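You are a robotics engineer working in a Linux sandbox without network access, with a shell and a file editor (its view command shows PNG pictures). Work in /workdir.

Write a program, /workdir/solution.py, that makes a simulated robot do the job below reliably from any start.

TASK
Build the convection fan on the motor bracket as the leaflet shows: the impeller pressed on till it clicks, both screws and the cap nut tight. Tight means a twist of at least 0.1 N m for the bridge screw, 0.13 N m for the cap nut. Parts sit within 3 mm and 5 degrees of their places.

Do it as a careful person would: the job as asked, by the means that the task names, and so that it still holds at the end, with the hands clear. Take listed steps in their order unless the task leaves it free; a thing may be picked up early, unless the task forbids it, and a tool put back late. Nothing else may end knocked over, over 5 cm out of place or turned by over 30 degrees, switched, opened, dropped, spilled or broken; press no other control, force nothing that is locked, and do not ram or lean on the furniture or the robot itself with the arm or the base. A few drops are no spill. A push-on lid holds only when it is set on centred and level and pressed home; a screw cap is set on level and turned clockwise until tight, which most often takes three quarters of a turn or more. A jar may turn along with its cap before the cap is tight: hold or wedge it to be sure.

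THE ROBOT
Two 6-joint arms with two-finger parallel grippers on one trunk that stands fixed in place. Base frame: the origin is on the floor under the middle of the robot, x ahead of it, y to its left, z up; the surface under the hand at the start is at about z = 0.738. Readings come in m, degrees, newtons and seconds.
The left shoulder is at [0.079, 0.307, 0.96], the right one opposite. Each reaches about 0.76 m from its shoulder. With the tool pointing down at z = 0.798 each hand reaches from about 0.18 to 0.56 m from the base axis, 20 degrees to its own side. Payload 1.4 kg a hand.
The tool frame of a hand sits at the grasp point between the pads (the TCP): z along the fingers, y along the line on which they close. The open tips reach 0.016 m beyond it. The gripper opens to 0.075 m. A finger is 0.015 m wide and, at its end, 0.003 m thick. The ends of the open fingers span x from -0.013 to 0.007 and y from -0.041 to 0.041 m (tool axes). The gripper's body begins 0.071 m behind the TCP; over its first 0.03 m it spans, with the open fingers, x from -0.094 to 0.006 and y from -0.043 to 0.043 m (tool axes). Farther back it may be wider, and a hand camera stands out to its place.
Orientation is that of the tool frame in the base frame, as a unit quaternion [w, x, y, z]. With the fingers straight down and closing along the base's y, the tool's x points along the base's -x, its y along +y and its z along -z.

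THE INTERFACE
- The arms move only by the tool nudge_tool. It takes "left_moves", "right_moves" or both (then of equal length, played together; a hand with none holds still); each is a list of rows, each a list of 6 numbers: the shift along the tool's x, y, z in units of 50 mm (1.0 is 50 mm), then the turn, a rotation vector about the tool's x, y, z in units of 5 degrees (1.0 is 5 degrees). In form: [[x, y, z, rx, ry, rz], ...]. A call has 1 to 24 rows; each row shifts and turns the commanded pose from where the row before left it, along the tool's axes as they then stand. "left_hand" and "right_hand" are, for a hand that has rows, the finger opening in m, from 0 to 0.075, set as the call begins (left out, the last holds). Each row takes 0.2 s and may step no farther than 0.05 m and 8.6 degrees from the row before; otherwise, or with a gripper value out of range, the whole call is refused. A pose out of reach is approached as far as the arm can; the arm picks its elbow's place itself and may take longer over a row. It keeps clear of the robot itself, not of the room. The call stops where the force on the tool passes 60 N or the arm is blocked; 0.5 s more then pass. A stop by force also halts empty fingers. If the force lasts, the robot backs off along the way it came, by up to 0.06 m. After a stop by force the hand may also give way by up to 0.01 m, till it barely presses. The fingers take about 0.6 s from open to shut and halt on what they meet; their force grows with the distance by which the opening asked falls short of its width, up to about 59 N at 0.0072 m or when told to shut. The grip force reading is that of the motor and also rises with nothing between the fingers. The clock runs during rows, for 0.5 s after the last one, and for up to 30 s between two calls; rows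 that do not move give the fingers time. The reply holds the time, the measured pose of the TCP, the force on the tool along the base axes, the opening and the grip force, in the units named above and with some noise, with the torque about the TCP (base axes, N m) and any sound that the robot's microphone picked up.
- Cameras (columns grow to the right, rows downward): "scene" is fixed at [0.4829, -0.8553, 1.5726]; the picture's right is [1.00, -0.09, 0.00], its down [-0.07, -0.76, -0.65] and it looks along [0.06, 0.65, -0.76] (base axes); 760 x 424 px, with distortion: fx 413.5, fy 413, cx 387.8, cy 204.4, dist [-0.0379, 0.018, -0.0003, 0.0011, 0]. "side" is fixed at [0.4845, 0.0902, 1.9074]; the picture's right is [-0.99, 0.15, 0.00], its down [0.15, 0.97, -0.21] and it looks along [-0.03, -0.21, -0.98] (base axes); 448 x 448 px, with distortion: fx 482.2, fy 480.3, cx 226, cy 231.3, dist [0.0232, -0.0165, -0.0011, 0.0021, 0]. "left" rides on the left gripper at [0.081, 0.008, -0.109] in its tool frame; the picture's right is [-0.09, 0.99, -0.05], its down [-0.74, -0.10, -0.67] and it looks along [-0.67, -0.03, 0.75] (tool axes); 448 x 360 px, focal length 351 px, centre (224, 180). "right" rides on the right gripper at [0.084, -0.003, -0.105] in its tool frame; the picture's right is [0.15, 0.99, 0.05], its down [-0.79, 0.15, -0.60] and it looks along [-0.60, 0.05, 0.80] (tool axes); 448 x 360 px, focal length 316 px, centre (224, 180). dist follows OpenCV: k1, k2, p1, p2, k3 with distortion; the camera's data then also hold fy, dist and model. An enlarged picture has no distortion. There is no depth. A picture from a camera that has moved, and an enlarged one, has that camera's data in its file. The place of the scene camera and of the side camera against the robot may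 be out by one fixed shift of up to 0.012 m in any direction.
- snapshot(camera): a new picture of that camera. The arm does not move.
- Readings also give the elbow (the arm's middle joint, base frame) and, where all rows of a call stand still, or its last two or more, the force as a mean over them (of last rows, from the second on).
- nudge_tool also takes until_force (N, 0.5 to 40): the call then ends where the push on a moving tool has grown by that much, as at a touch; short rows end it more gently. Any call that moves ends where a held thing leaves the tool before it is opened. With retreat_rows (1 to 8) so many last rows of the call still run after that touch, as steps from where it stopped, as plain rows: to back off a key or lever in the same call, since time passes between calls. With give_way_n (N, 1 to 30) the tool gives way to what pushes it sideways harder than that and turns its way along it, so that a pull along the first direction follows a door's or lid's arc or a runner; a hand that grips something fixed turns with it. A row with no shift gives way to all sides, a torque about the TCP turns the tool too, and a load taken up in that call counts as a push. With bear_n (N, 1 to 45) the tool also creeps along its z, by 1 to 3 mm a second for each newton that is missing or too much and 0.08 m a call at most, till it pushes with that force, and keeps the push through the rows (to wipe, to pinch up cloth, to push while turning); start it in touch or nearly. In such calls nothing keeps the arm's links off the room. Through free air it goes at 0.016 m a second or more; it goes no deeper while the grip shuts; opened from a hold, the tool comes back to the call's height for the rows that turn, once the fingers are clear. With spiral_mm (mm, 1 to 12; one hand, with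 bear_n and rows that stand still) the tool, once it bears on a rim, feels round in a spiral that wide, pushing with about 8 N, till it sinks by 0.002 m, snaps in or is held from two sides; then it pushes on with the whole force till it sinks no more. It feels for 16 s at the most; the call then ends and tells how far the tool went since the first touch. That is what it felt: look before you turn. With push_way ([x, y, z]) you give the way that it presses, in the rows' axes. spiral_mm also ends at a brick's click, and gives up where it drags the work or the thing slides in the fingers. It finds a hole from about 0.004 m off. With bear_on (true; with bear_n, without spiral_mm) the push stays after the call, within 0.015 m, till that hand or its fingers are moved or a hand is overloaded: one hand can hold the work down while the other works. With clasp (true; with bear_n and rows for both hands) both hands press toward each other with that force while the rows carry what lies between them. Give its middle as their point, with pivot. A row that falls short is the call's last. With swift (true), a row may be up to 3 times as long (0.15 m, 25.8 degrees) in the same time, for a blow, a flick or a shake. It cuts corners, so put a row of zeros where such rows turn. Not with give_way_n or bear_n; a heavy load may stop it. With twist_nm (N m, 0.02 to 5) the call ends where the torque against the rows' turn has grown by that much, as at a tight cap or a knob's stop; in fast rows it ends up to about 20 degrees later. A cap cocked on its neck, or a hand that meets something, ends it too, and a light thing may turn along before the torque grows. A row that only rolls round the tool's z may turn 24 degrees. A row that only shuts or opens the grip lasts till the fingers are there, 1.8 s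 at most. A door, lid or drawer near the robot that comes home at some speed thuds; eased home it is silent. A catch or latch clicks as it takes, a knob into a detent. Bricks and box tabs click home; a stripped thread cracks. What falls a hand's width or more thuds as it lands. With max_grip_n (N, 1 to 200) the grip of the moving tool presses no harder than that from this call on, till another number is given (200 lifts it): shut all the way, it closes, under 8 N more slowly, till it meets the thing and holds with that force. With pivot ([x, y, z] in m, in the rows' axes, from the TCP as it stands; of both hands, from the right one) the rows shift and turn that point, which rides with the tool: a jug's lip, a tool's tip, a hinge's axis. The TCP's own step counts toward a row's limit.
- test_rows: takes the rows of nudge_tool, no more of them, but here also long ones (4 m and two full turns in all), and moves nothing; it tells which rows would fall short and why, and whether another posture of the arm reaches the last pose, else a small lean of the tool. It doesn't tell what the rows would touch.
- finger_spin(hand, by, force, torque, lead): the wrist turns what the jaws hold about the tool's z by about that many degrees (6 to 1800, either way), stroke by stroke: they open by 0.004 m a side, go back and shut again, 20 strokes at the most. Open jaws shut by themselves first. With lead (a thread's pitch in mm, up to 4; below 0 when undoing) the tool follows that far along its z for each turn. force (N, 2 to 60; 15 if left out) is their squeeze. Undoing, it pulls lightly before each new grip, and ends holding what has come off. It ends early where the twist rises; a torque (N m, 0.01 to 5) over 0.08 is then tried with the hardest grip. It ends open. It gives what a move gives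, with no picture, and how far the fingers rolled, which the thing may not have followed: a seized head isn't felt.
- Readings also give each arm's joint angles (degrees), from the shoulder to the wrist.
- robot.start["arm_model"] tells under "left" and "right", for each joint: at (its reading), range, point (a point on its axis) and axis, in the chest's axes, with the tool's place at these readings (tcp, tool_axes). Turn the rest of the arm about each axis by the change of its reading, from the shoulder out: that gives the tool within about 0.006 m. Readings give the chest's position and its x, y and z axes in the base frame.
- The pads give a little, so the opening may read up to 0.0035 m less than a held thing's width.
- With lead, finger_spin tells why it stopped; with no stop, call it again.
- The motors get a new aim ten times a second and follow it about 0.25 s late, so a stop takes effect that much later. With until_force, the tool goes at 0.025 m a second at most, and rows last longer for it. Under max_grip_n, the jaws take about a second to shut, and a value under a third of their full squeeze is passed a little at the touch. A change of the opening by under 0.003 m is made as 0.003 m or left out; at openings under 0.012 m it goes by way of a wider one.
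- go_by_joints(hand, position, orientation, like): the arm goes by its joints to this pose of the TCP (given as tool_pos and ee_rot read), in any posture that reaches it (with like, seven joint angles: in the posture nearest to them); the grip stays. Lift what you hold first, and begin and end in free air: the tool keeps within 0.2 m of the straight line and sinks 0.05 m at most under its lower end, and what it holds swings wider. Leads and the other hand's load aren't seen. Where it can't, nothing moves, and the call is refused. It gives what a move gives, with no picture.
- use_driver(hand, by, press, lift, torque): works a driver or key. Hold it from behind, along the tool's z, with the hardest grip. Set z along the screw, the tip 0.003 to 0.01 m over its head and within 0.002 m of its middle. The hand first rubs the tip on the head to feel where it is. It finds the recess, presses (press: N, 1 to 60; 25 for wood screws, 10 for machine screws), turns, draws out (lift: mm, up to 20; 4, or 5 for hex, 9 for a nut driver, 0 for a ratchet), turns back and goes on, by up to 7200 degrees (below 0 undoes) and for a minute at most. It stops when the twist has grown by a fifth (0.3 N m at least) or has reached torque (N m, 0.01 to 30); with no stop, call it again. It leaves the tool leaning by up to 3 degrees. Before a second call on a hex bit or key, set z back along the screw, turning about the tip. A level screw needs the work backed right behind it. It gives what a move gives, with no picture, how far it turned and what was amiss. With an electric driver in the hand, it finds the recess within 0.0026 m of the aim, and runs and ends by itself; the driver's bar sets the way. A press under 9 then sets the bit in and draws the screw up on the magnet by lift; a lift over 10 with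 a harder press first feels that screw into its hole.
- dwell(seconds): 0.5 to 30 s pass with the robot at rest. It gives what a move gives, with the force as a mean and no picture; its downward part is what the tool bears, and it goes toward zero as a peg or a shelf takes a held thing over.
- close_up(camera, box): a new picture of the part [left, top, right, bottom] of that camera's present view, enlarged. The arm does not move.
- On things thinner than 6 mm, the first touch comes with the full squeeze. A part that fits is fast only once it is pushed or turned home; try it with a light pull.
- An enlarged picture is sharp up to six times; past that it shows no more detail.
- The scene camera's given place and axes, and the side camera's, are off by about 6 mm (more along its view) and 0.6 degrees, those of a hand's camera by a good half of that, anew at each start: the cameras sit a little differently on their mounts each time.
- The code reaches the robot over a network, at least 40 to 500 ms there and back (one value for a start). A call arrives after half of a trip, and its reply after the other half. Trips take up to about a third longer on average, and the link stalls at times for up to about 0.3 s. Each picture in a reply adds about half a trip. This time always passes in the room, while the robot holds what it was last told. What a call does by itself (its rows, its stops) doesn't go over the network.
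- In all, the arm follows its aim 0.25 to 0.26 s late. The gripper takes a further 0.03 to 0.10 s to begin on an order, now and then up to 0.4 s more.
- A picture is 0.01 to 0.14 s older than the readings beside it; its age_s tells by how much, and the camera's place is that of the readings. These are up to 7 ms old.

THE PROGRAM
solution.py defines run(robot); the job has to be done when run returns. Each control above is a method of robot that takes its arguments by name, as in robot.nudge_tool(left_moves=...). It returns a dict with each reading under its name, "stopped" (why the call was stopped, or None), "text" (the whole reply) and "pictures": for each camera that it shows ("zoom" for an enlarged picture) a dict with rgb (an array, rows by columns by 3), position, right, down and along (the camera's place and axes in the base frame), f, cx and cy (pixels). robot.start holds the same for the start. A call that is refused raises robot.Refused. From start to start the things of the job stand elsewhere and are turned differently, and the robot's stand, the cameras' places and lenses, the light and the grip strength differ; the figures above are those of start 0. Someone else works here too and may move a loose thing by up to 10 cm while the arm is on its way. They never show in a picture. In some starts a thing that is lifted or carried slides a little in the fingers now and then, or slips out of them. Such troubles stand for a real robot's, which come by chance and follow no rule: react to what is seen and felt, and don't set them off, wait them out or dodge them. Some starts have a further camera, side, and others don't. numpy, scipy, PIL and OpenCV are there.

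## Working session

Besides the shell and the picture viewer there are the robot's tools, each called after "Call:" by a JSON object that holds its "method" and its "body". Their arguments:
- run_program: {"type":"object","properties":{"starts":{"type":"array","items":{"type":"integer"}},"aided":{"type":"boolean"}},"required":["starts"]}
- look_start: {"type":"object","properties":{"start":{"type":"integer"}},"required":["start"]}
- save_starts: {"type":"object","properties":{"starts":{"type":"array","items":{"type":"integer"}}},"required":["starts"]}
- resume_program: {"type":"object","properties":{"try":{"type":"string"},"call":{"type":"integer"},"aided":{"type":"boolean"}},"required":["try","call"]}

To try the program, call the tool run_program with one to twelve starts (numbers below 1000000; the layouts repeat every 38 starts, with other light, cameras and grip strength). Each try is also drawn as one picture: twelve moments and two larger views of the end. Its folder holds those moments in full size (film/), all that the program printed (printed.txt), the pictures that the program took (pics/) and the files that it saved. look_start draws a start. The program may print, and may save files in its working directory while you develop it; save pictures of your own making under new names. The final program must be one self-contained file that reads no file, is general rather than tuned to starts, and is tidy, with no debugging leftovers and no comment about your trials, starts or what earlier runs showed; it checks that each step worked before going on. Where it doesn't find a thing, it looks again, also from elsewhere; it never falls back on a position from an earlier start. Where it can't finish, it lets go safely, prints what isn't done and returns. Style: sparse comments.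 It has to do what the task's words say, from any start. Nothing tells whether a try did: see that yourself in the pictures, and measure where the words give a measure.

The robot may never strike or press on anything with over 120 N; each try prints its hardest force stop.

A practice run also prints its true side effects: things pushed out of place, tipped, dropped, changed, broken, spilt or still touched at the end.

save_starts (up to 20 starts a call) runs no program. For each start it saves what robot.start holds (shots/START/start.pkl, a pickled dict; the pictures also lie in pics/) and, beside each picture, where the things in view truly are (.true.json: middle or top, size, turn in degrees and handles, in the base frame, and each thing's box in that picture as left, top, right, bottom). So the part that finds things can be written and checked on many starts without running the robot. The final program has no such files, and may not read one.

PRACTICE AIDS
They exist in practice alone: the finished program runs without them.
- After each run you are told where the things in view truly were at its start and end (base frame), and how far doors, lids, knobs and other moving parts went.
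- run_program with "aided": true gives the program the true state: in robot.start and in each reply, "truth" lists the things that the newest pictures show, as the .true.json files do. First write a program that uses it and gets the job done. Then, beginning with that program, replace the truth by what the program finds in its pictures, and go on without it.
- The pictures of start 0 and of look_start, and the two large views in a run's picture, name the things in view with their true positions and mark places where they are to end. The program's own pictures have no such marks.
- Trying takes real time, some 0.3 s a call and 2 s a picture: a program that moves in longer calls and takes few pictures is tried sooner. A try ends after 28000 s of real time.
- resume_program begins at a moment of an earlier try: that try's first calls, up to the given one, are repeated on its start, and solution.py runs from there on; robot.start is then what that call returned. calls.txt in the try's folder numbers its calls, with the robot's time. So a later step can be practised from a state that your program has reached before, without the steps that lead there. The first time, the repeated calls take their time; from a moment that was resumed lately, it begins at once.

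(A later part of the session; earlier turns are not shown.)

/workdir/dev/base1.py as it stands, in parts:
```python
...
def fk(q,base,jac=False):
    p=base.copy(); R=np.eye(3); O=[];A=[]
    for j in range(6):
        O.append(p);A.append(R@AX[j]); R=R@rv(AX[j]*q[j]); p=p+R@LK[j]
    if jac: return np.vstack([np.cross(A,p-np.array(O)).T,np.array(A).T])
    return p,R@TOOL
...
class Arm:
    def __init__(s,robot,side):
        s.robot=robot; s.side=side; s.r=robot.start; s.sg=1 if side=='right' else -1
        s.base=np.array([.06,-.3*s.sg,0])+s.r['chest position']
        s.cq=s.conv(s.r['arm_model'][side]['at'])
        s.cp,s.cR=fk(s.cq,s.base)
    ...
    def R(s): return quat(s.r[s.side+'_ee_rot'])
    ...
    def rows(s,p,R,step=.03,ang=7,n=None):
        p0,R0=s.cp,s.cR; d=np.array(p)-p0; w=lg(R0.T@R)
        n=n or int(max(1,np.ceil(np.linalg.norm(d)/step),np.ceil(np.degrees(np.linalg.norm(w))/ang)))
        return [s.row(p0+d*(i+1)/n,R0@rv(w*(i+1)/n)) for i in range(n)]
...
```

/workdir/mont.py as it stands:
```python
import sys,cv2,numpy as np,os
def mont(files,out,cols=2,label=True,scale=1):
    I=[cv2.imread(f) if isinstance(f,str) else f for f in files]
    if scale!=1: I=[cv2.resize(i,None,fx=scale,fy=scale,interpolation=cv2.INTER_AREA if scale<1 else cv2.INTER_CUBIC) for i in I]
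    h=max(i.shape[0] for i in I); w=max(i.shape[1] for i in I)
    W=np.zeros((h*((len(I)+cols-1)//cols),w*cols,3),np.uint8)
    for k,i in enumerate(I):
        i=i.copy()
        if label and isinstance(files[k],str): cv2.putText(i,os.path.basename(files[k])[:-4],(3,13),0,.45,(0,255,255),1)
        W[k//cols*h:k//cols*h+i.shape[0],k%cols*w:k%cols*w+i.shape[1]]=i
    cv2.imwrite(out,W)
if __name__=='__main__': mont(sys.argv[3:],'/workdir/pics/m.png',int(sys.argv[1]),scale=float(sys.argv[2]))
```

View /workdir/pics/m.png

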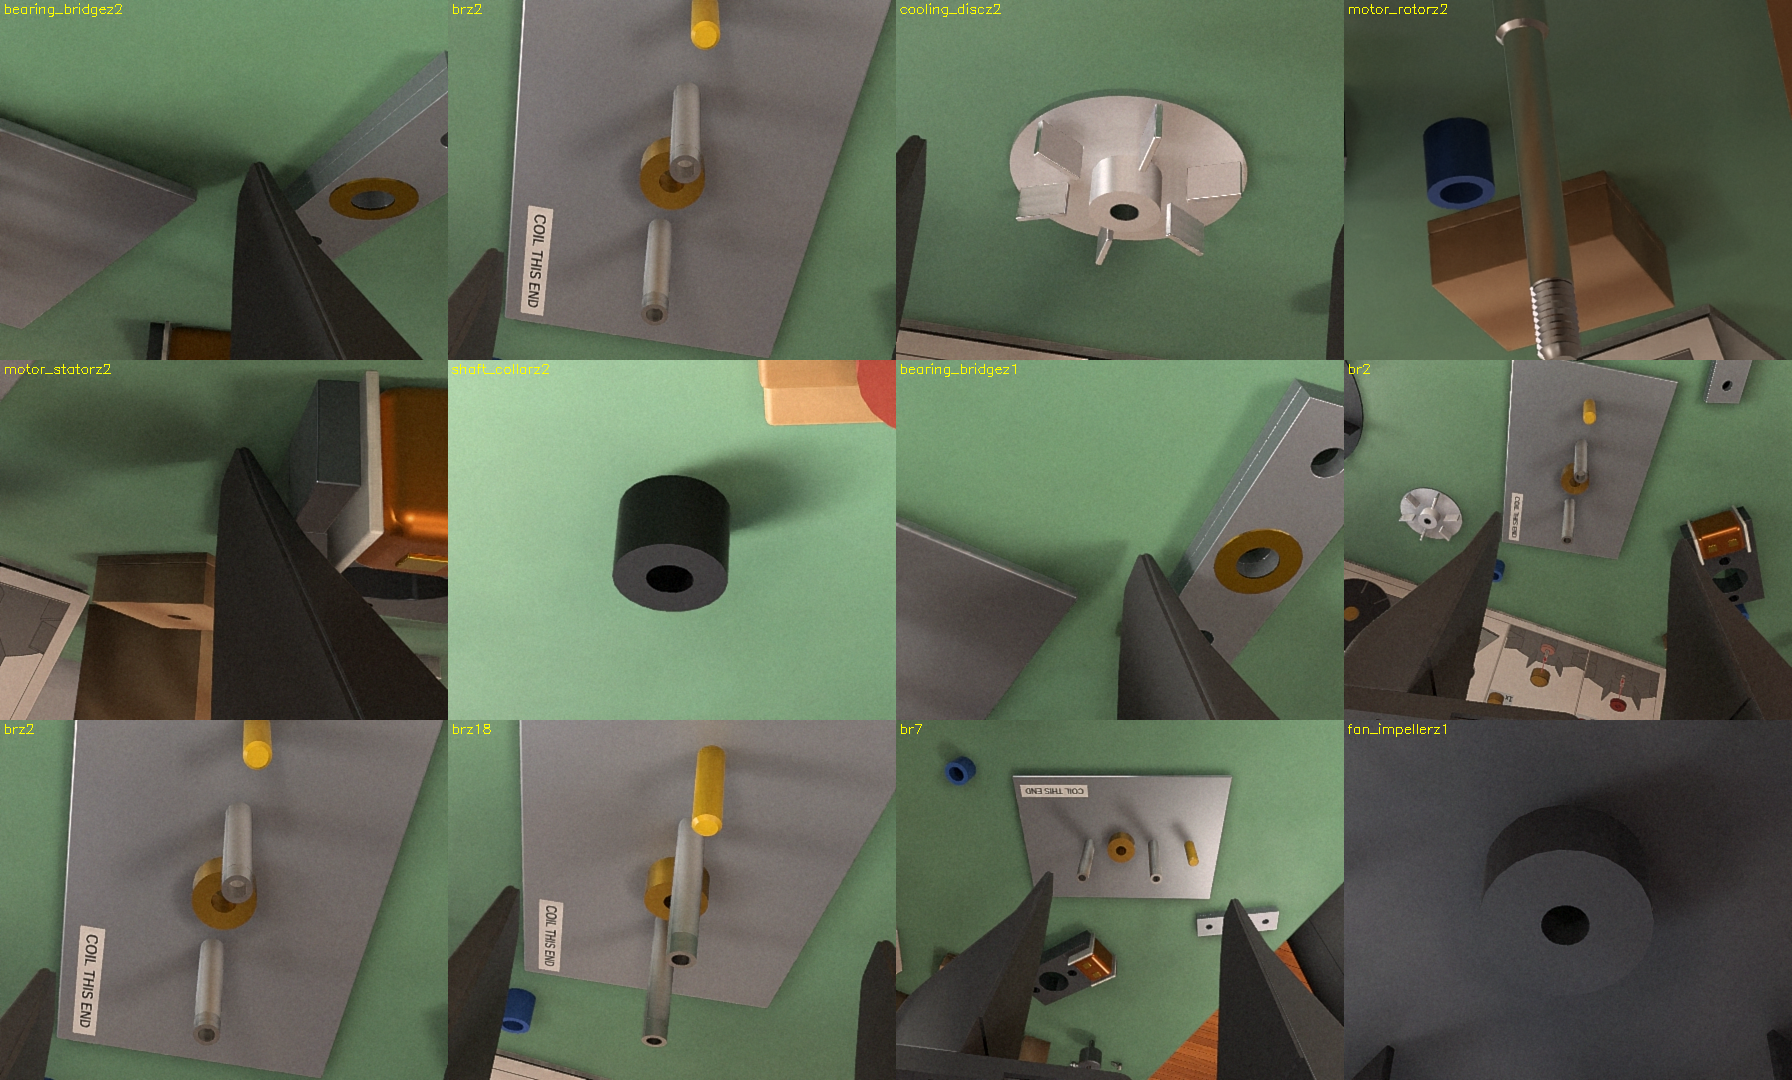

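```bash
cd /workdir; D=runs/008_start1; sed -e 's/ t .*p \[/ [/' -e 's/ F .*//' $D/log.txt | awk 'NR>38 && NR<62' | cut -c1-120; cat > dev/vis0.py <<'EOF'
import numpy as np, cv2
from scipy.spatial.transform import Rotation as Rot
def rv(v): return cv2.Rodrigues(np.array(v,float))[0]
def lg(R): return Rot.from_matrix(R).as_rotvec()
def pose(p,R=np.eye(3)):
    T=np.eye(4); T[:3,:3]=R; T[:3,3]=p; return T
def move(T,P): return P@T[:3,:3].T+T[:3,3]
inv=np.linalg.inv
def twist(x): return pose(x[:3],rv(x[3:]))
def untwist(T): return np.r_[T[:3,3],lg(T[:3,:3])]
class Cyl:
    def __init__(s,r,z0,z1,x=0,y=0): s.r,s.z0,s.z1=r*1e-3,z0*1e-3,z1*1e-3; s.c=np.array([x,y,0])*1e-3
    def edges(s,eye,gap):
        n=40; a=np.arange(n)*2*np.pi/n
        u=np.c_[np.cos(a),np.sin(a),0*a]; t=np.c_[-np.sin(a),np.cos(a),0*a]
        P=[s.c+s.r*u+[0,0,s.z1]]; D=[t]
        if s.z1>s.z0+1e-4:
            P.append(s.c+s.r*u+[0,0,s.z0]); D.append(t)
            e=(eye-s.c)[:2]; d=np.hypot(*e)
            if d>s.r:
                m=12
                for sg in(1,-1):
                    b=np.arctan2(e[1],e[0])+sg*np.arccos(s.r/d)
                    P.append(s.c+np.c_[np.full(m,s.r*np.cos(b)),np.full(m,s.r*np.sin(b)),s.z0+(np.arange(m)+.5)/m*(s.z1-s.z0)]); D.append(np.tile([0,0,1.],(m,1)))
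        return np.vstack(P),np.vstack(D)
    def hides(s,eye,P,m=-5e-5):
        if s.z1-s.z0<1e-4: return np.zeros(len(P),bool)
        d=P-eye; e=(eye-s.c)[:2]; a=(d[:,:2]**2).sum(1); b=d[:,:2]@e; q=b*b-a*(e@e-(s.r+m)**2); w=np.sqrt(np.maximum(q,0))
        z=np.sort((np.array([[s.z0-m],[s.z1+m]])-eye[2])/d[:,2],0)
        return np.maximum(np.maximum((-b-w)/a,z[0]),0)<np.minimum(np.minimum((-b+w)/a,z[1]),1)
class Box:
    def __init__(s,x0,x1,y0,y1,z0,z1): s.b=np.array([[x0,y0,z0],[x1,y1,z1]])*1e-3
    def edges(s,eye,gap):
        P=[];D=[]; flat=s.b[1,2]-s.b[0,2]<1e-4
        for k in range(2 if flat else 3):
            m=24 if k<2 else 3
            for i in(0,1):
                for j in(0,1):
                    a,b=[x for x in range(3) if x!=k]
                    if flat and j: continue
                    p=np.zeros((m,3)); p[:,k]=s.b[0,k]+(np.arange(m)+.5)/m*(s.b[1,k]-s.b[0,k]); p[:,a]=s.b[i,a]; p[:,b]=s.b[j,b]
                    P.append(p); D.append(np.tile(np.eye(3)[k],(m,1)))
        return np.vstack(P),np.vstack(D)
    def hides(s,eye,P,m=-5e-5):
        if s.b[1,2]-s.b[0,2]<1e-4: return np.zeros(len(P),bool)
        t=np.sort((s.b[:,None]+[[[-m]],[[m]]]-eye)/(P-eye),0)
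        return np.maximum(t[0].max(1),0)<np.minimum(t[1].min(1),1)
class View:
    def __init__(s,c):
        s.rgb=c['rgb']; s.f=c['f']; s.c=np.array([c['cx'],c['cy']])-.5
        U,_,V=np.linalg.svd(np.array([c['right'],c['down'],c['along']]).T); s.T=pose(c['position'],U@V)
        s.img=cv2.GaussianBlur(np.log(s.rgb.astype(np.float32)+25),(0,0),.7); s.size=np.array(s.rgb.shape[1::-1])
    def px(s,P): return P[...,:2]/P[...,2:]*s.f+s.c
def outline(v,model,T,keep=None):
    eye=inv(T)[:3,3]; E=[m.edges(eye,0) for m in model]; P=np.vstack([e[0] for e in E]); D=np.vstack([e[1] for e in E])
    if keep is None:
        u=v.px(move(T,P)); keep=((u>3)&(u<v.size-4)).all(1)
        for m in model: keep&=~m.hides(eye,P)
    P,D=P[keep],D[keep]; u=v.px(move(T,P)); t=v.px(move(T,P+D*1e-5))-u; t/=np.linalg.norm(t,axis=1)[:,None]
    return P,u,t[:,::-1]*[1,-1],keep
def profile(v,u,n,L):
    k=np.arange(-2*L-1,2*L+2)*.5; t=n[:,::-1]*[-1,1]
    g=0
    for a in(-2,-1,0,1,2):
        m=(u[:,None]+a*t[:,None]+k[None,:,None]*n[:,None]).astype(np.float32)
        g=g+cv2.remap(v.img,m[...,0],m[...,1],cv2.INTER_CUBIC,borderMode=cv2.BORDER_REPLICATE)/5
    return np.linalg.norm(g[:,2:]-g[:,:-2],axis=2),k[1:-1]
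def nearest(v,u,n,L):
    g,k=profile(v,u,n,L)
    pk=(g[:,1:-1]>=g[:,2:])&(g[:,1:-1]>g[:,:-2]); s=g[:,1:-1]**2; s=pk*s/(s+.06**2)*np.exp(-.5*(k[1:-1]/(L*.5))**2)
    j=s.argmax(1)+1; i=np.arange(len(j)); a,b,c=g[i,j-1],g[i,j],g[i,j+1]
    return k[j]+.25*(a-c)/np.minimum(a-2*b+c,-1e-6)*(s.max(1)>0),(b*b/(b*b+.05**2))*(s.max(1)>0)
def jac(v,T,P,n):
    u=v.px(move(T,P)); return np.array([((v.px(move(T@twist(e*1e-6),P))-u)*n).sum(1)/1e-6 for e in np.eye(6)]).T
def fit(v,model,T,Ls=(24,24,16,16,12,12,8,8,6,4,4,3,2,2),sd=np.array([.01]*3+[.1]*3)):
    T0=T
    for L in Ls:
        P,u,n,_=outline(v,model,T); r,w0=nearest(v,u,n,L); J=jac(v,T,P,n); x=np.zeros(6); x0=untwist(inv(T)@T0); sg=L/5
        for it in range(5):
            w=w0/(1+((r-J@x)/sg)**2)/sg**2; x=np.linalg.solve(J.T@(J*w[:,None])+np.diag(1/sd**2),J.T@(w*r)+x0/sd**2)
        T=T@twist(x)
    return T,np.mean(w0*(abs(r-J@x)<.8))
def shift(v,model,T,R):
    P,u,n,_=outline(v,model,T); im=cv2.GaussianBlur(v.img,(0,0),1.)
    gx,gy=cv2.Sobel(im,-1,1,0)/8,cv2.Sobel(im,-1,0,1)/8; S=np.zeros((2*R+1,2*R+1)); b=np.round(np.arctan2(n[:,1],n[:,0])/np.pi*8).astype(int)%8
    for k in range(8):
        a=k*np.pi/8; g=((gx*np.cos(a)+gy*np.sin(a))**2).sum(2); h=((gy*np.cos(a)-gx*np.sin(a))**2).sum(2)
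        g=np.pad(cv2.GaussianBlur(g/(g+4*h+.04**2),(0,0),2),R)
        for x,y in np.round(u[b==k]).astype(int): S+=g[y:y+2*R+1,x:x+2*R+1]
    y,x=np.unravel_index(S.argmax(),S.shape); return pose([(x-R)*T[2,3]/v.f,(y-R)*T[2,3]/v.f,0])@T
def draw(v,items,sc=1):
    im=cv2.resize(v.rgb[...,::-1],None,fx=sc,fy=sc,interpolation=cv2.INTER_CUBIC)
    for model,T in items:
        for x,y in outline(v,model,T)[1]: cv2.circle(im,(int(round((x+.5)*sc-.5)),int(round((y+.5)*sc-.5))),0 if sc==1 else 1,(0,0,255),-1)
    return im
def bracket(h=3,d=24,rb=11,hb=14,ri=4.4,xp=-55,hp=32,rp=4,lx0=25,lx1=75,ly0=-50,ly1=-41,rpost=4,rh=2.4,rt=3.4,rpt=3):
    return [Box(-80,80,-55,55,0,h),Box(lx0,lx1,ly0,ly1,h,h),Cyl(rb,h,hb),Cyl(ri,hb,hb),Cyl(rp,h,hp,xp),Cyl(rpt,hp+1,hp+1,xp)]+[c for x in(d,-d) for c in(Cyl(rpost,h,57.5,x),Cyl(rh,58,58,x))]
EOF
cat > /tmp/f.py <<'EOF'
import sys; sys.path[:0]=['dev','.']
from vis0 import *
from mont import mont
import pickle
np.set_printoptions(suppress=True,precision=2,linewidth=200)
LOG,PICS=pickle.load(open('runs/008_start1/log.pkl','rb')); PI={p['tag']:p for p in PICS}
TB=pose([.436,-.187,.7353],rv([0,0,np.radians(14)]))
ims=[];R={}
for k in range(20):
    v=View(PI[f'br{k}']); M=bracket(); best=None
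    for a in(-6,-3,0,3,6):
        T=shift(v,M,inv(v.T)@TB@twist(np.radians([0,0,0,0,0,a])),70); T,s=fit(v,M,T)
        if best is None or s>best[1]: best=T,s
    T,s=best; R[k]=T
    ims.append(draw(v,[(M,T)])); C=TB@inv(T)
    print(k,round(s,2),(C[:3,3]-v.T[:3,3])*1e3,np.degrees(lg(C[:3,:3]@v.T[:3,:3].T)),np.degrees(PI[f'br{k}']['q']))
pickle.dump(R,open('/tmp/R.pkl','wb'))
mont(ims[:16:2],'pics/m.png',4)
EOF
python3 /tmp/f.py
```

```text
look [ 0.2835 -0.3533  0.7851] err [-3.1 -1.3 -2.8] dq [-0.27  0.91 -0.26  0.45  0.29 -0.  ]
look [ 0.2512 -0.3452  0.8586] err [-5.4 -0.1 -8.5] dq [-0.12  0.21  1.99 -1.77  0.34  0.17]
up [ 0.2555 -0.3464  0.8871] err [ -1.1  -1.3 -10. ] dq [-0.17  0.37  2.11 -2.74  0.34  0.15]
look [ 0.2452 -0.3381  0.8903] err [ 34.8 -21.1  13.2] dq [-4.94  7.74 -8.01 -0.63  0.32  0.2 ]
look [ 0.2756 -0.3445  0.818 ] err [ 18.5 -22.2  12. ] dq [-4.96  2.87 -7.03  4.98  0.32  0.01]
look [ 0.2687 -0.3424  0.8091] err [ 27.7 -21.9  11.2] dq [-4.8   6.21 -8.56  3.44  0.32  0.08]
look [ 0.2573 -0.3397  0.8462] err [ 46.9 -22.7 -30.9] dq [ -4.68  10.4    1.43 -17.95   0.32   0.12]
up [ 0.2508 -0.3386  0.8457] err [ 40.4 -21.6 -61.4] dq [ -4.7   12.51   7.31 -24.38   0.35   0.09]
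look [ 0.2838 -0.4133  0.8148] err [ 33.4 -19.7 -52.3] dq [ -1.21  12.86   1.68 -17.95  -0.3    2.  ]
look [ 0.3374 -0.4426  0.7518] err [ 44.9 -28.2 -44.2] dq [ -1.62  11.61  -6.21 -10.61  -0.64   1.89]
look [ 0.3324 -0.4393  0.751 ] err [ 54.4 -32.1 -36.9] dq [ -1.12  16.69  -6.53 -16.18   0.21   2.37]
look [ 0.2897 -0.4174  0.8087] err [ 39.3 -23.8 -58.4] dq [ -1.48  14.85   1.27 -20.14  -0.23   2.65]
up [ 0.2905 -0.4174  0.8377] err [ 40.1 -23.8 -59.4] dq [ -1.39  12.51   3.73 -21.08  -0.2    2.7 ]
look [ 0.3089 -0.194   0.8117] err [ 49.5 -26.7 -54.4] dq [ -8.97  11.13   2.75 -17.07   1.41  -4.57]
look [ 0.3503 -0.1799  0.7579] err [ 51.8 -38.6 -37.1] dq [-8.46  8.9  -4.07 -6.34  4.12 -3.77]
look [ 0.3472 -0.1826  0.7534] err [ 62.2 -32.3 -33.5] dq [-8.8  12.76 -5.46 -9.49  3.5  -5.18]
look [ 0.3162 -0.1954  0.8069] err [ 56.8 -28.1 -59.2] dq [ -9.13  12.84   2.1  -18.47   2.4   -5.41]
up [ 0.3166 -0.1945  0.8336] err [ 57.2 -27.2 -62.5] dq [ -8.99  11.3    4.47 -19.8    2.4   -5.46]
look [ 0.475  -0.1015  0.8386] err [ 67.1 -39.5 -37.5] dq [-7.57  6.22 -1.44 -9.83  2.38 -4.12]
look [ 0.5007 -0.088   0.7742] err [ 66.6 -44.  -36.4] dq [-7.51  8.68 -7.39 -4.35  2.41 -4.06]
look [ 0.488  -0.0959  0.7538] err [ 68.1 -42.2 -43.2] dq [-8.   11.62 -7.49 -5.95  1.31 -4.61]
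look [ 0.4726 -0.1008  0.8329] err [ 64.7 -38.8 -43.2] dq [ -7.53   6.8   -1.16 -10.05   1.88  -4.12]
 [ 0.3505 -0.3294  0.8977] err [ 50.5 -29.4 -52.3] dq [ -5.01   8.1    2.28 -16.31   1.34  -0.01]
0 0.69 [0.08 4.42 4.35] [-0.29  0.49 -1.06] [16.82 19.48 -2.78 72.81 -0.4   0.61]
1 0.65 [-0.92  2.25  2.66] [-0.14  0.4  -1.05] [16.87 24.74 -1.37 65.89 -0.38  0.63]
2 0.64 [-2.24  2.99  0.99] [-0.38  0.22 -1.12] [16.88 29.41 -1.36 61.11 -0.42  0.63]
3 0.7 [-4.36 -0.67  6.38] [ 0.05  1.03 -0.7 ] [16.9  12.95 26.95 36.36 -0.37  0.5 ]
4 0.7 [-6.8  -2.39  4.55] [ 0.65  0.76 -0.49] [16.91 -7.93 54.35 14.8  -0.33  0.61]
5 0.63 [-0.83  7.79 -1.37] [-1.1  -0.41 -1.34] [ 16.87  42.16 -24.37  81.25  -0.35   0.38]
6 0.6 [-1.2   5.64  0.59] [-1.22  0.31 -1.3 ] [ 16.55  29.01  -1.92  64.73   0.02 -39.8 ]
7 0.62 [-3.16  0.03 -0.4 ] [-0.25 -0.14 -1.69] [ 16.32  29.08  -1.94  64.35   0.09 -79.93]
8 0.53 [-0.28 -4.06  0.2 ] [-0.13  0.85 -1.76] [  3.78  29.03   0.85  62.27 -14.3  -92.42]
9 0.61 [ 3.66 -6.13  4.84] [ 0.07  1.51 -0.21] [  6.35  14.8   21.02  45.93 -12.08 -49.77]
10 0.62 [ 0.26 -4.45  7.27] [-0.19  1.05 -0.17] [ -0.91  19.91  15.28  51.19 -21.07 -19.81]
11 0.64 [-2.63 -1.32  1.39] [ 0.82  0.38 -0.98] [34.56 19.52 16.09 50.71 21.19 18.09]
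12 0.66 [-1.72 -2.1  -0.3 ] [ 1.04 -0.3  -0.95] [17.62 26.34  0.06 63.07  0.78 39.89]
13 0.57 [ 10.92 -19.02   7.48] [ 4.65  2.21 -1.25] [17.58 26.89 -0.98 63.14  0.77 79.87]
14 0.52 [16.37  0.08  8.62] [ 1.87  2.55 -3.34] [29.56 26.81  0.25 62.41 14.25 92.17]
15 0.64 [-2.41  3.04  5.64] [ 0.68  0.78 -1.34] [27.05 14.67 20.79 45.89 12.09 49.78]
16 0.67 [-1.84  1.74  0.93] [-0.26  0.07 -1.09] [17.03 29.1   0.4  59.56  0.88  0.97]
17 0.64 [-2.6   1.96  0.77] [-0.53  0.19 -1.09] [17.08 32.28  0.86 55.79  0.83  0.77]
18 0.66 [-6.92 -4.04  7.2 ] [ 0.3   1.14 -0.42] [17.02 13.9  35.51 22.09  0.62  0.71]
19 0.63 [-1.63  1.9   0.9 ] [-0.29  0.14 -1.09] [16.98 29.29  0.07 59.84  0.49  0.51]
```

View /workdir/pics/m.png

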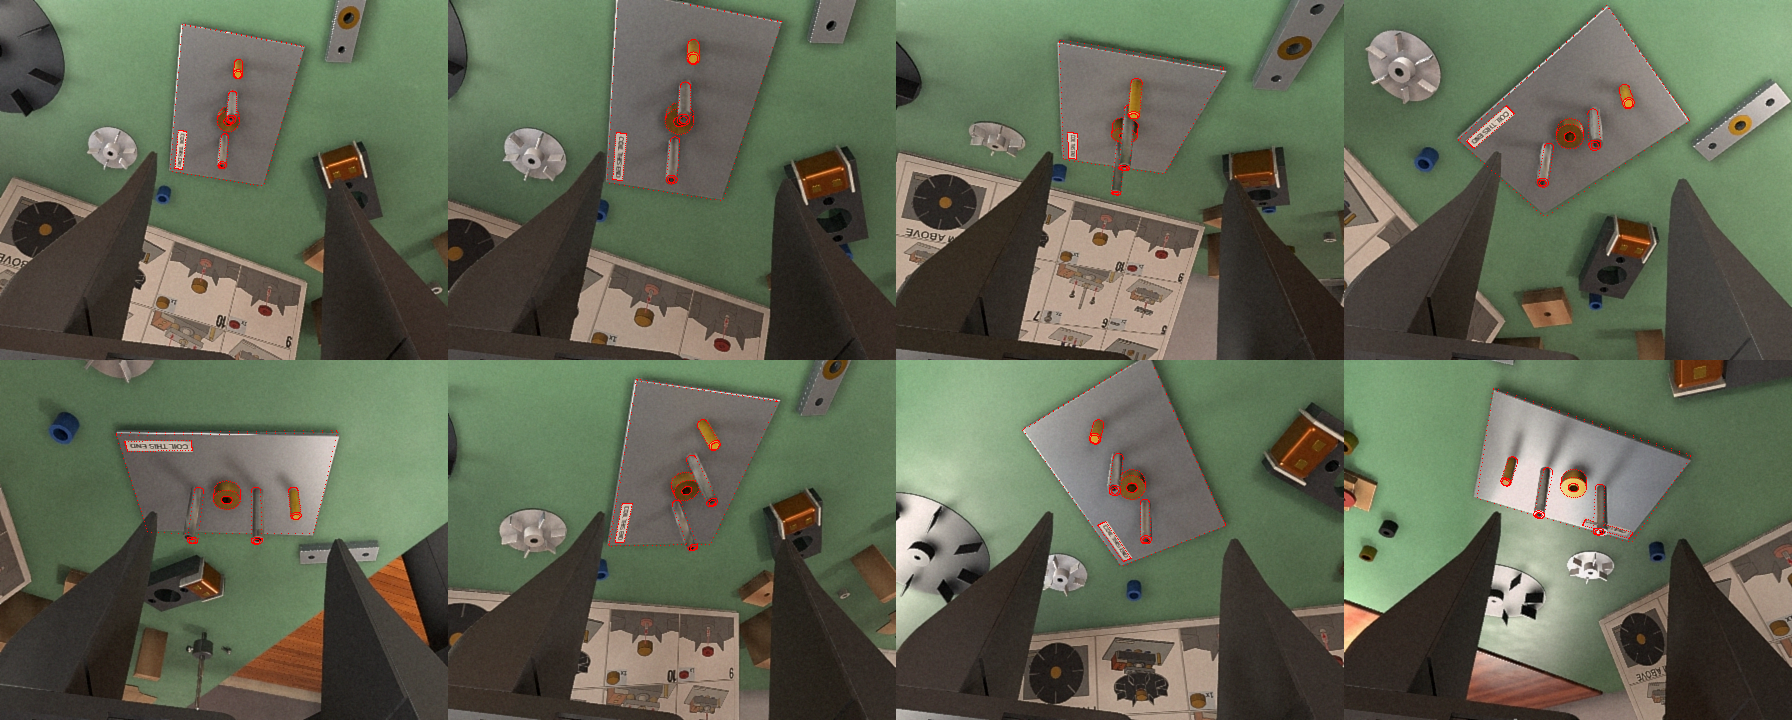

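```bash
cd /workdir; cat > dev/dims.py <<'EOF'
from vis0 import *
import inspect
def bundle(fn,groups,Ls=(8,6,6,4,4,3,3,2,2,2),fixed=(),sd=np.array([.01]*3+[.1]*3),init={}):
    par={k:float(p.default) for k,p in inspect.signature(fn).parameters.items()}; par.update(init); names=[k for k in par if k not in fixed]; K=len(names)
    Ts=[g[1] for g in groups]; T0=list(Ts)
    for L in Ls:
        M=fn(**par); rows=[];rs=[];ws=[]
        for gi,(views,_) in enumerate(groups):
            for v in views:
                T=Ts[gi]; P,u,n,keep=outline(v,M,T)
                if len(P)<3: continue
                r,w=nearest(v,u,n,L); J=np.zeros((len(r),K+6*len(groups))); J[:,K+6*gi:K+6*gi+6]=jac(v,T,P,n)
                for i,k in enumerate(names):
                    J[:,i]=((outline(v,fn(**{**par,k:par[k]+.001}),T,keep)[1]-u)*n).sum(1)/.001
                rows.append(J);rs.append(r);ws.append(w)
        J=np.vstack(rows); r=np.concatenate(rs); w0=np.concatenate(ws); x=np.zeros(J.shape[1]); sg=L/5
        pr=np.r_[np.ones(K)*1.,np.tile(1/sd**2,len(groups))]; x0=np.r_[np.zeros(K),np.concatenate([untwist(inv(a)@b) for a,b in zip(Ts,T0)])]
        for it in range(5):
            w=w0/(1+((r-J@x)/sg)**2)/sg**2; H=J.T@(J*w[:,None])+np.diag(pr); x=np.linalg.solve(H,J.T@(w*r)+pr*x0)
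        for i,k in enumerate(names): par[k]+=x[i]
        Ts=[T@twist(x[K+6*i:K+6*i+6]) for i,T in enumerate(Ts)]
    s=np.sqrt(np.diag(inv(H)))
    print(', '.join(f'{k}={par[k]:.2f}({s[i]:.2f})' for i,k in enumerate(names)),'score',np.mean(w0*(abs(r-J@x)<.8)))
    return par,Ts
EOF
cat > /tmp/f2.py <<'EOF'
import sys; sys.path[:0]=['dev','.']
from dims import *
from mont import mont
import pickle
np.set_printoptions(suppress=True,precision=2,linewidth=200)
LOG,PICS=pickle.load(open('runs/008_start1/log.pkl','rb')); PI={p['tag']:p for p in PICS}
TB=pose([.436,-.187,.7353],rv([0,0,np.radians(14)]))
R=pickle.load(open('/tmp/R.pkl','rb'))
G=[([View(PI[f'br{k}']),View(PI[f'brz{k}'])],R[k]) for k in range(20)]
par,Ts=bundle(bracket,G,Ls=(12,12,8,8,8,6,6,4,4,3,3,2),init=dict(d=25))
M=bracket(**par)
for k in range(20):
    v=G[k][0][0]; best=fit(v,M,Ts[k],(3,2))
    for a in(-3,0,3):
        T=shift(v,M,inv(v.T)@TB@twist(np.radians([0,0,0,0,0,a])),30); T,s=fit(v,M,T,(8,8,6,6,4,4,3,2,2))
        if s>best[1]: best=T,s
    G[k]=(G[k][0],best[0])
par,Ts=bundle(bracket,G,init=par); M=bracket(**par)
for k in range(20):
    v=G[k][0][0]; C=TB@inv(Ts[k])
    print(k,(C[:3,3]-v.T[:3,3])*1e3,np.degrees(lg(C[:3,:3]@v.T[:3,:3].T)),np.degrees(PI[f'br{k}']['q']))
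pickle.dump(Ts,open('/tmp/R2.pkl','wb'))
mont([draw(G[k][0][1],[(M,Ts[k])],2) for k in(7,17)],'pics/m.png',2)
EOF
python3 /tmp/f2.py
```

```text
h=6.61(0.01), d=26.16(0.01), rb=10.91(0.00), hb=17.57(0.01), ri=4.18(0.01), xp=-55.29(0.01), hp=32.54(0.01), rp=3.89(0.00), lx0=25.22(0.01), lx1=75.82(0.01), ly0=-48.86(0.01), ly1=-39.64(0.01), rpost=4.35(0.00), rh=2.49(0.00), rt=3.40(1.00), rpt=3.89(0.01) score 0.8027799
h=6.62(0.01), d=26.16(0.01), rb=10.91(0.00), hb=17.57(0.01), ri=4.18(0.01), xp=-55.29(0.01), hp=32.51(0.01), rp=3.89(0.00), lx0=25.22(0.01), lx1=75.82(0.01), ly0=-48.86(0.01), ly1=-39.64(0.01), rpost=4.35(0.00), rh=2.49(0.00), rt=3.40(1.00), rpt=3.90(0.01) score 0.80208766
0 [-7.25 -2.39 -1.51] [ 1.06 -1.22 -0.85] [16.82 19.48 -2.78 72.81 -0.4   0.61]
1 [-7.07 -2.63 -1.25] [ 1.   -1.13 -0.87] [16.87 24.74 -1.37 65.89 -0.38  0.63]
2 [-7.   -2.77 -1.12] [ 1.04 -1.09 -0.84] [16.88 29.41 -1.36 61.11 -0.42  0.63]
3 [-6.8  -2.84 -1.48] [ 1.08 -0.8  -0.6 ] [16.9  12.95 26.95 36.36 -0.37  0.5 ]
4 [-6.69 -3.41 -2.1 ] [ 1.24 -0.73 -0.24] [16.91 -7.93 54.35 14.8  -0.33  0.61]
5 [-6.03 -2.09 -1.7 ] [ 0.96 -1.53 -0.95] [ 16.87  42.16 -24.37  81.25  -0.35   0.38]
6 [-4.57 -5.09 -1.19] [ 1.18 -0.58 -0.82] [ 16.55  29.01  -1.92  64.73   0.02 -39.8 ]
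7 [-0.95 -6.   -1.04] [ 1.33 -0.09 -0.73] [ 16.32  29.08  -1.94  64.35   0.09 -79.93]
8 [-0.79 -7.23 -1.27] [ 1.12 -0.07 -0.82] [  3.78  29.03   0.85  62.27 -14.3  -92.42]
9 [-4.31 -7.4  -1.57] [ 1.35 -0.5  -0.8 ] [  6.35  14.8   21.02  45.93 -12.08 -49.77]
10 [-5.93 -4.92 -0.58] [ 0.93 -0.9  -0.55] [ -0.91  19.91  15.28  51.19 -21.07 -19.81]
11 [-6.18 -3.32 -2.11] [ 1.04 -0.92 -0.55] [34.56 19.52 16.09 50.71 21.19 18.09]
12 [-6.43 -0.02 -0.53] [ 0.39 -1.3  -0.6 ] [17.62 26.34  0.06 63.07  0.78 39.89]
13 [-5.24  1.82  0.52] [-0.03 -1.13 -0.65] [17.58 26.89 -0.98 63.14  0.77 79.87]
14 [-4.4   2.26 -0.3 ] [ 0.14 -0.85 -0.75] [29.56 26.81  0.25 62.41 14.25 92.17]
15 [-6.92 -0.37 -1.26] [ 0.56 -0.94 -0.49] [27.05 14.67 20.79 45.89 12.09 49.78]
16 [-6.66 -2.92 -1.53] [ 0.93 -1.32 -0.83] [17.03 29.1   0.4  59.56  0.88  0.97]
17 [-6.83 -3.   -1.06] [ 0.88 -1.14 -0.84] [17.08 32.28  0.86 55.79  0.83  0.77]
18 [-6.6  -3.5  -1.35] [ 1.05 -0.74 -0.52] [17.02 13.9  35.51 22.09  0.62  0.71]
19 [-6.75 -2.91 -1.73] [ 0.98 -1.31 -0.86] [16.98 29.29  0.07 59.84  0.49  0.51]
```

View /workdir/pics/m.png

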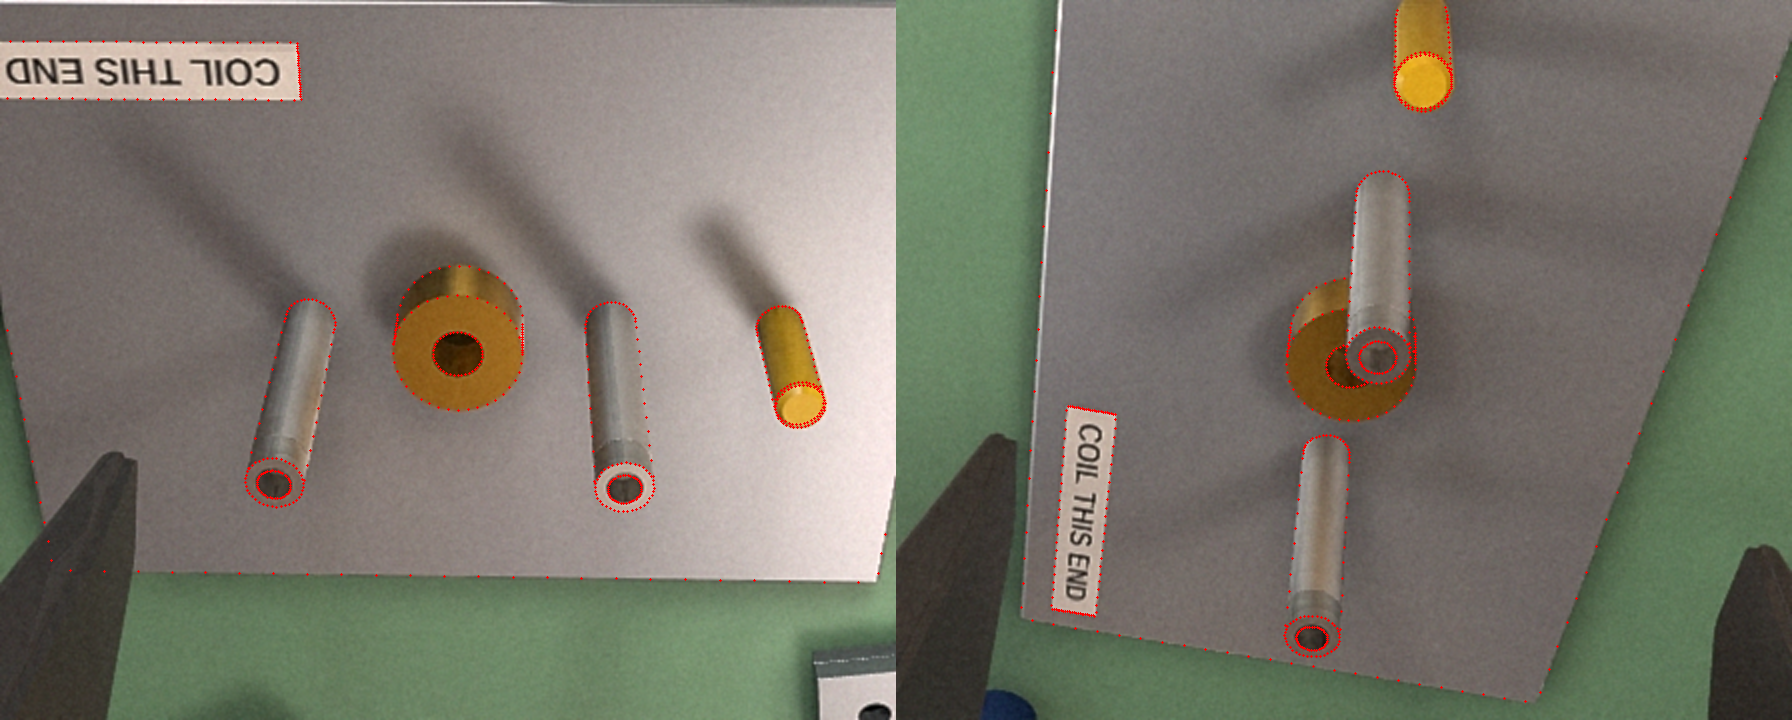

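```bash
cd /workdir; python3 - <<'EOF'
import re
s=open('dev/vis0.py').read()
s=s.replace("s.img=cv2.GaussianBlur(np.log(s.rgb.astype(np.float32)+25),(0,0),.7)","s.lin=cv2.GaussianBlur(s.rgb.astype(np.float32)+25,(0,0),.7); s.img=np.log(s.lin)")
s=s.replace("cv2.remap(v.img,","cv2.remap(v.lin,").replace("return np.linalg.norm(g[:,2:]-g[:,:-2],axis=2),k[1:-1]","return np.linalg.norm(g[:,2:]-g[:,:-2],axis=2)/g.mean((1,2))[:,None],k[1:-1]")
s=s[:s.index('def bracket')]+'''def bracket(a=80,b=55,top=54,d=26,rb=11,hb=14,ri=4.2,xp=-55,hp=29,rp=4,lx0=25,lx1=75,ly0=-48.5,ly1=-39.5,rpost=4.5,rh=2.5,rt=4.3,z0=0):
    h=3
    return [Box(-a,a,-b,b,z0,h),Box(lx0,lx1,ly0,ly1,h,h),Cyl(rb,h,hb),Cyl(ri,hb,hb),Cyl(rp,h,hp,xp)]+[c for x in(d,-d) for c in(Cyl(rpost,h,top-7,x),Cyl(rt,top-7,top,x),Cyl(rh,top,top,x))]
'''
open('dev/vis0.py','w').write(s)
EOF
cat > /tmp/f3.py <<'EOF'
import sys; sys.path[:0]=['dev','.']
from dims import *
from base1 import fk
from scipy.optimize import least_squares
import pickle
np.set_printoptions(suppress=True,precision=2,linewidth=200)
LOG,PICS=pickle.load(open('runs/008_start1/log.pkl','rb')); PI={p['tag']:p for p in PICS}
TB=pose([.436,-.187,.7353],rv([0,0,np.radians(14)]))
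R=pickle.load(open('/tmp/R2.pkl','rb'))
G=[([View(PI[f'br{k}']),View(PI[f'brz{k}'])],R[k]@pose([0,0,.0036])) for k in range(20)]
par,Ts=bundle(bracket,G,fixed=['d','z0'],Ls=(6,4,4,3,3,2,2))
X=[inv(pose(*fk(PI[f'br{k}']['q'],PI['br0']['base'])))@G[k][0][0].T for k in range(20)]
print(np.std([untwist(inv(X[0])@x) for x in X],0)*1e3)
for use in (0,1,2):
  def res(x,show=False):
    out=[]
    for k in range(20):
        c=PI[f'br{k}']; q=c['q']; J=fk(q,c['base'],True); p,Rr=fk(q,c['base']); com=Rr@[-.04,0,-.12]
        tau=-(J[:3]+np.cross(J[3:].T,com).T)[2]
        dq=x[:6]+(use>0)*x[16:22]*tau/.3+(use>1)*x[22:28]*np.sign(q-c['cq'])
        tool=pose(*fk(q+dq,c['base']))
        e=untwist(inv(tool)@TB@twist(np.r_[x[12:15],0,0,x[15]])@inv(Ts[k])@inv(X[k]@twist(x[6:12])))
        out.append(e/np.array([3e-4]*3+[1.5e-3]*3))
    if show: print(np.std(out,0)*np.array([.3]*3+[.086]*3),np.abs(out).max(0)*np.array([.3]*3+[.086]*3))
    return np.r_[np.ravel(out),x/np.array([.03]*6+[.003]*3+[.005]*3+[.0004]*3+[.005]+[.02]*6+[.005]*6)]
  x=least_squares(res,np.zeros(28),x_scale=1e-3).x; res(x,True)
  print(np.degrees(x[:6]),x[6:9]*1e3,np.degrees(x[9:12]),x[12:15]*1e3,np.degrees(x[15:16]),np.degrees(x[16:22]),np.degrees(x[22:]))
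EOF
python3 /tmp/f3.py
```

```text
a=79.36(0.01), b=54.60(0.01), top=53.90(0.02), rb=10.92(0.00), hb=13.88(0.01), ri=4.18(0.01), xp=-55.01(0.01), hp=29.76(0.02), rp=3.94(0.00), lx0=25.04(0.01), lx1=75.24(0.02), ly0=-48.52(0.01), ly1=-39.40(0.01), rpost=4.35(0.00), rh=2.58(0.00), rt=4.29(0.00) score 0.79510695
[0.12 0.17 0.17 0.63 0.59 0.79]
[0.5  0.56 0.41 0.08 0.14 0.1 ] [0.99 1.32 0.86 0.18 0.39 0.26]
[-0.22 -0.25  1.28 -1.57 -0.44  0.84] [-1.02 -3.09 -1.96] [-0.69 -0.    0.08] [1.32 0.16 0.71] [-0.33] [0. 0. 0. 0. 0. 0.] [0. 0. 0. 0. 0. 0.]
[0.49 0.56 0.39 0.09 0.11 0.1 ] [0.98 1.35 0.84 0.18 0.28 0.26]
[-0.22 -0.34  0.88 -1.37 -0.43  0.84] [-0.94 -3.73 -1.24] [-0.72 -0.    0.09] [1.55 0.17 0.58] [-0.33] [0.   0.08 0.24 1.14 1.37 0.24] [0. 0. 0. 0. 0. 0.]
[0.31 0.32 0.4  0.07 0.08 0.07] [0.61 0.7  1.18 0.2  0.24 0.13]
[-0.23 -0.23  1.27 -1.47 -0.47  0.73] [-1.46 -3.77 -1.54] [-0.69 -0.04  0.08] [1.44 0.14 0.42] [-0.23] [ 0.    0.01 -0.18  0.48  0.69  0.06] [0.11 0.02 0.01 0.09 0.06 0.09]
```

```bash
cd /workdir; cat > /tmp/g.py <<'EOF'
import sys; sys.path[:0]=['dev','.']
from vis0 import *
from mont import mont
import pickle
np.set_printoptions(suppress=True,precision=2,linewidth=200)
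LOG,PICS=pickle.load(open('runs/008_start1/log.pkl','rb'))
std=set(LOG[0]['r'])
for l in LOG:
    ex={k:v for k,v in l['r'].items() if k not in std and 'mean' not in k and 'allow' not in k}
    if ex or l['r']['stopped']: print(l['r']['t'],ex,l['r']['stopped'],np.degrees(l['cq']),np.degrees(l['q']))
ims=[]
for s in (1,2,3):
    st=pickle.load(open(f'shots/{s}/start.pkl','rb'))
    side='right'
    m=st['arm_model'][side]; tool=pose(st[side+'_tool_pos'],np.array(m['tool_axes']).T)
    v=View(st['pictures'][side]); T=inv(v.T)@tool
    im=cv2.resize((255*(v.rgb[...,::-1]/255)**.6).astype(np.uint8),None,fx=1.4,fy=1.4)
    for sg in(1,-1):
        P=np.array([[6,37.5,-60],[6,37.5,16],[6,40.5,16],[6,59,-60],[6,37.5,-60],[-60,37.5,-60],[-6,37.5,16],[6,37.5,16]])*1e-3*[1,sg,1]
        cv2.polylines(im,[np.int32(v.px(move(T,P))*1.4)],False,(0,0,255))
    ims.append(im)
mont(ims,'pics/m.png',3)
EOF
python3 /tmp/g.py
```

```text
108.4 {'right hand out of reach, approached as far as the arm can': "row 1 (row 1: the arm would meet the robot's body; short by 0.008 m and 1.0 degrees)"} None [ -6.49 -23.72  56.05  47.67   0.     0.  ] [-11.42 -15.98  48.05  47.04   0.32   0.2 ]
115.5 {'right hand out of reach, approached as far as the arm can': "row 2 (row 2: the arm would meet the robot's body; short by 0.013 m and 2.0 degrees)"} None [ -6.49 -23.72  56.05  47.67  -0.     0.  ] [-11.17 -13.32  57.48  29.72   0.32   0.12]
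116.5 {'right hand out of reach, approached as far as the arm can': "row 1 (row 1: the arm would meet the robot's body; short by 0.015 m and 0.0 degrees)"} None [ -6.49 -25.84  50.16  55.68  -0.     0.  ] [-11.19 -13.33  57.47  31.3    0.35   0.09]
```

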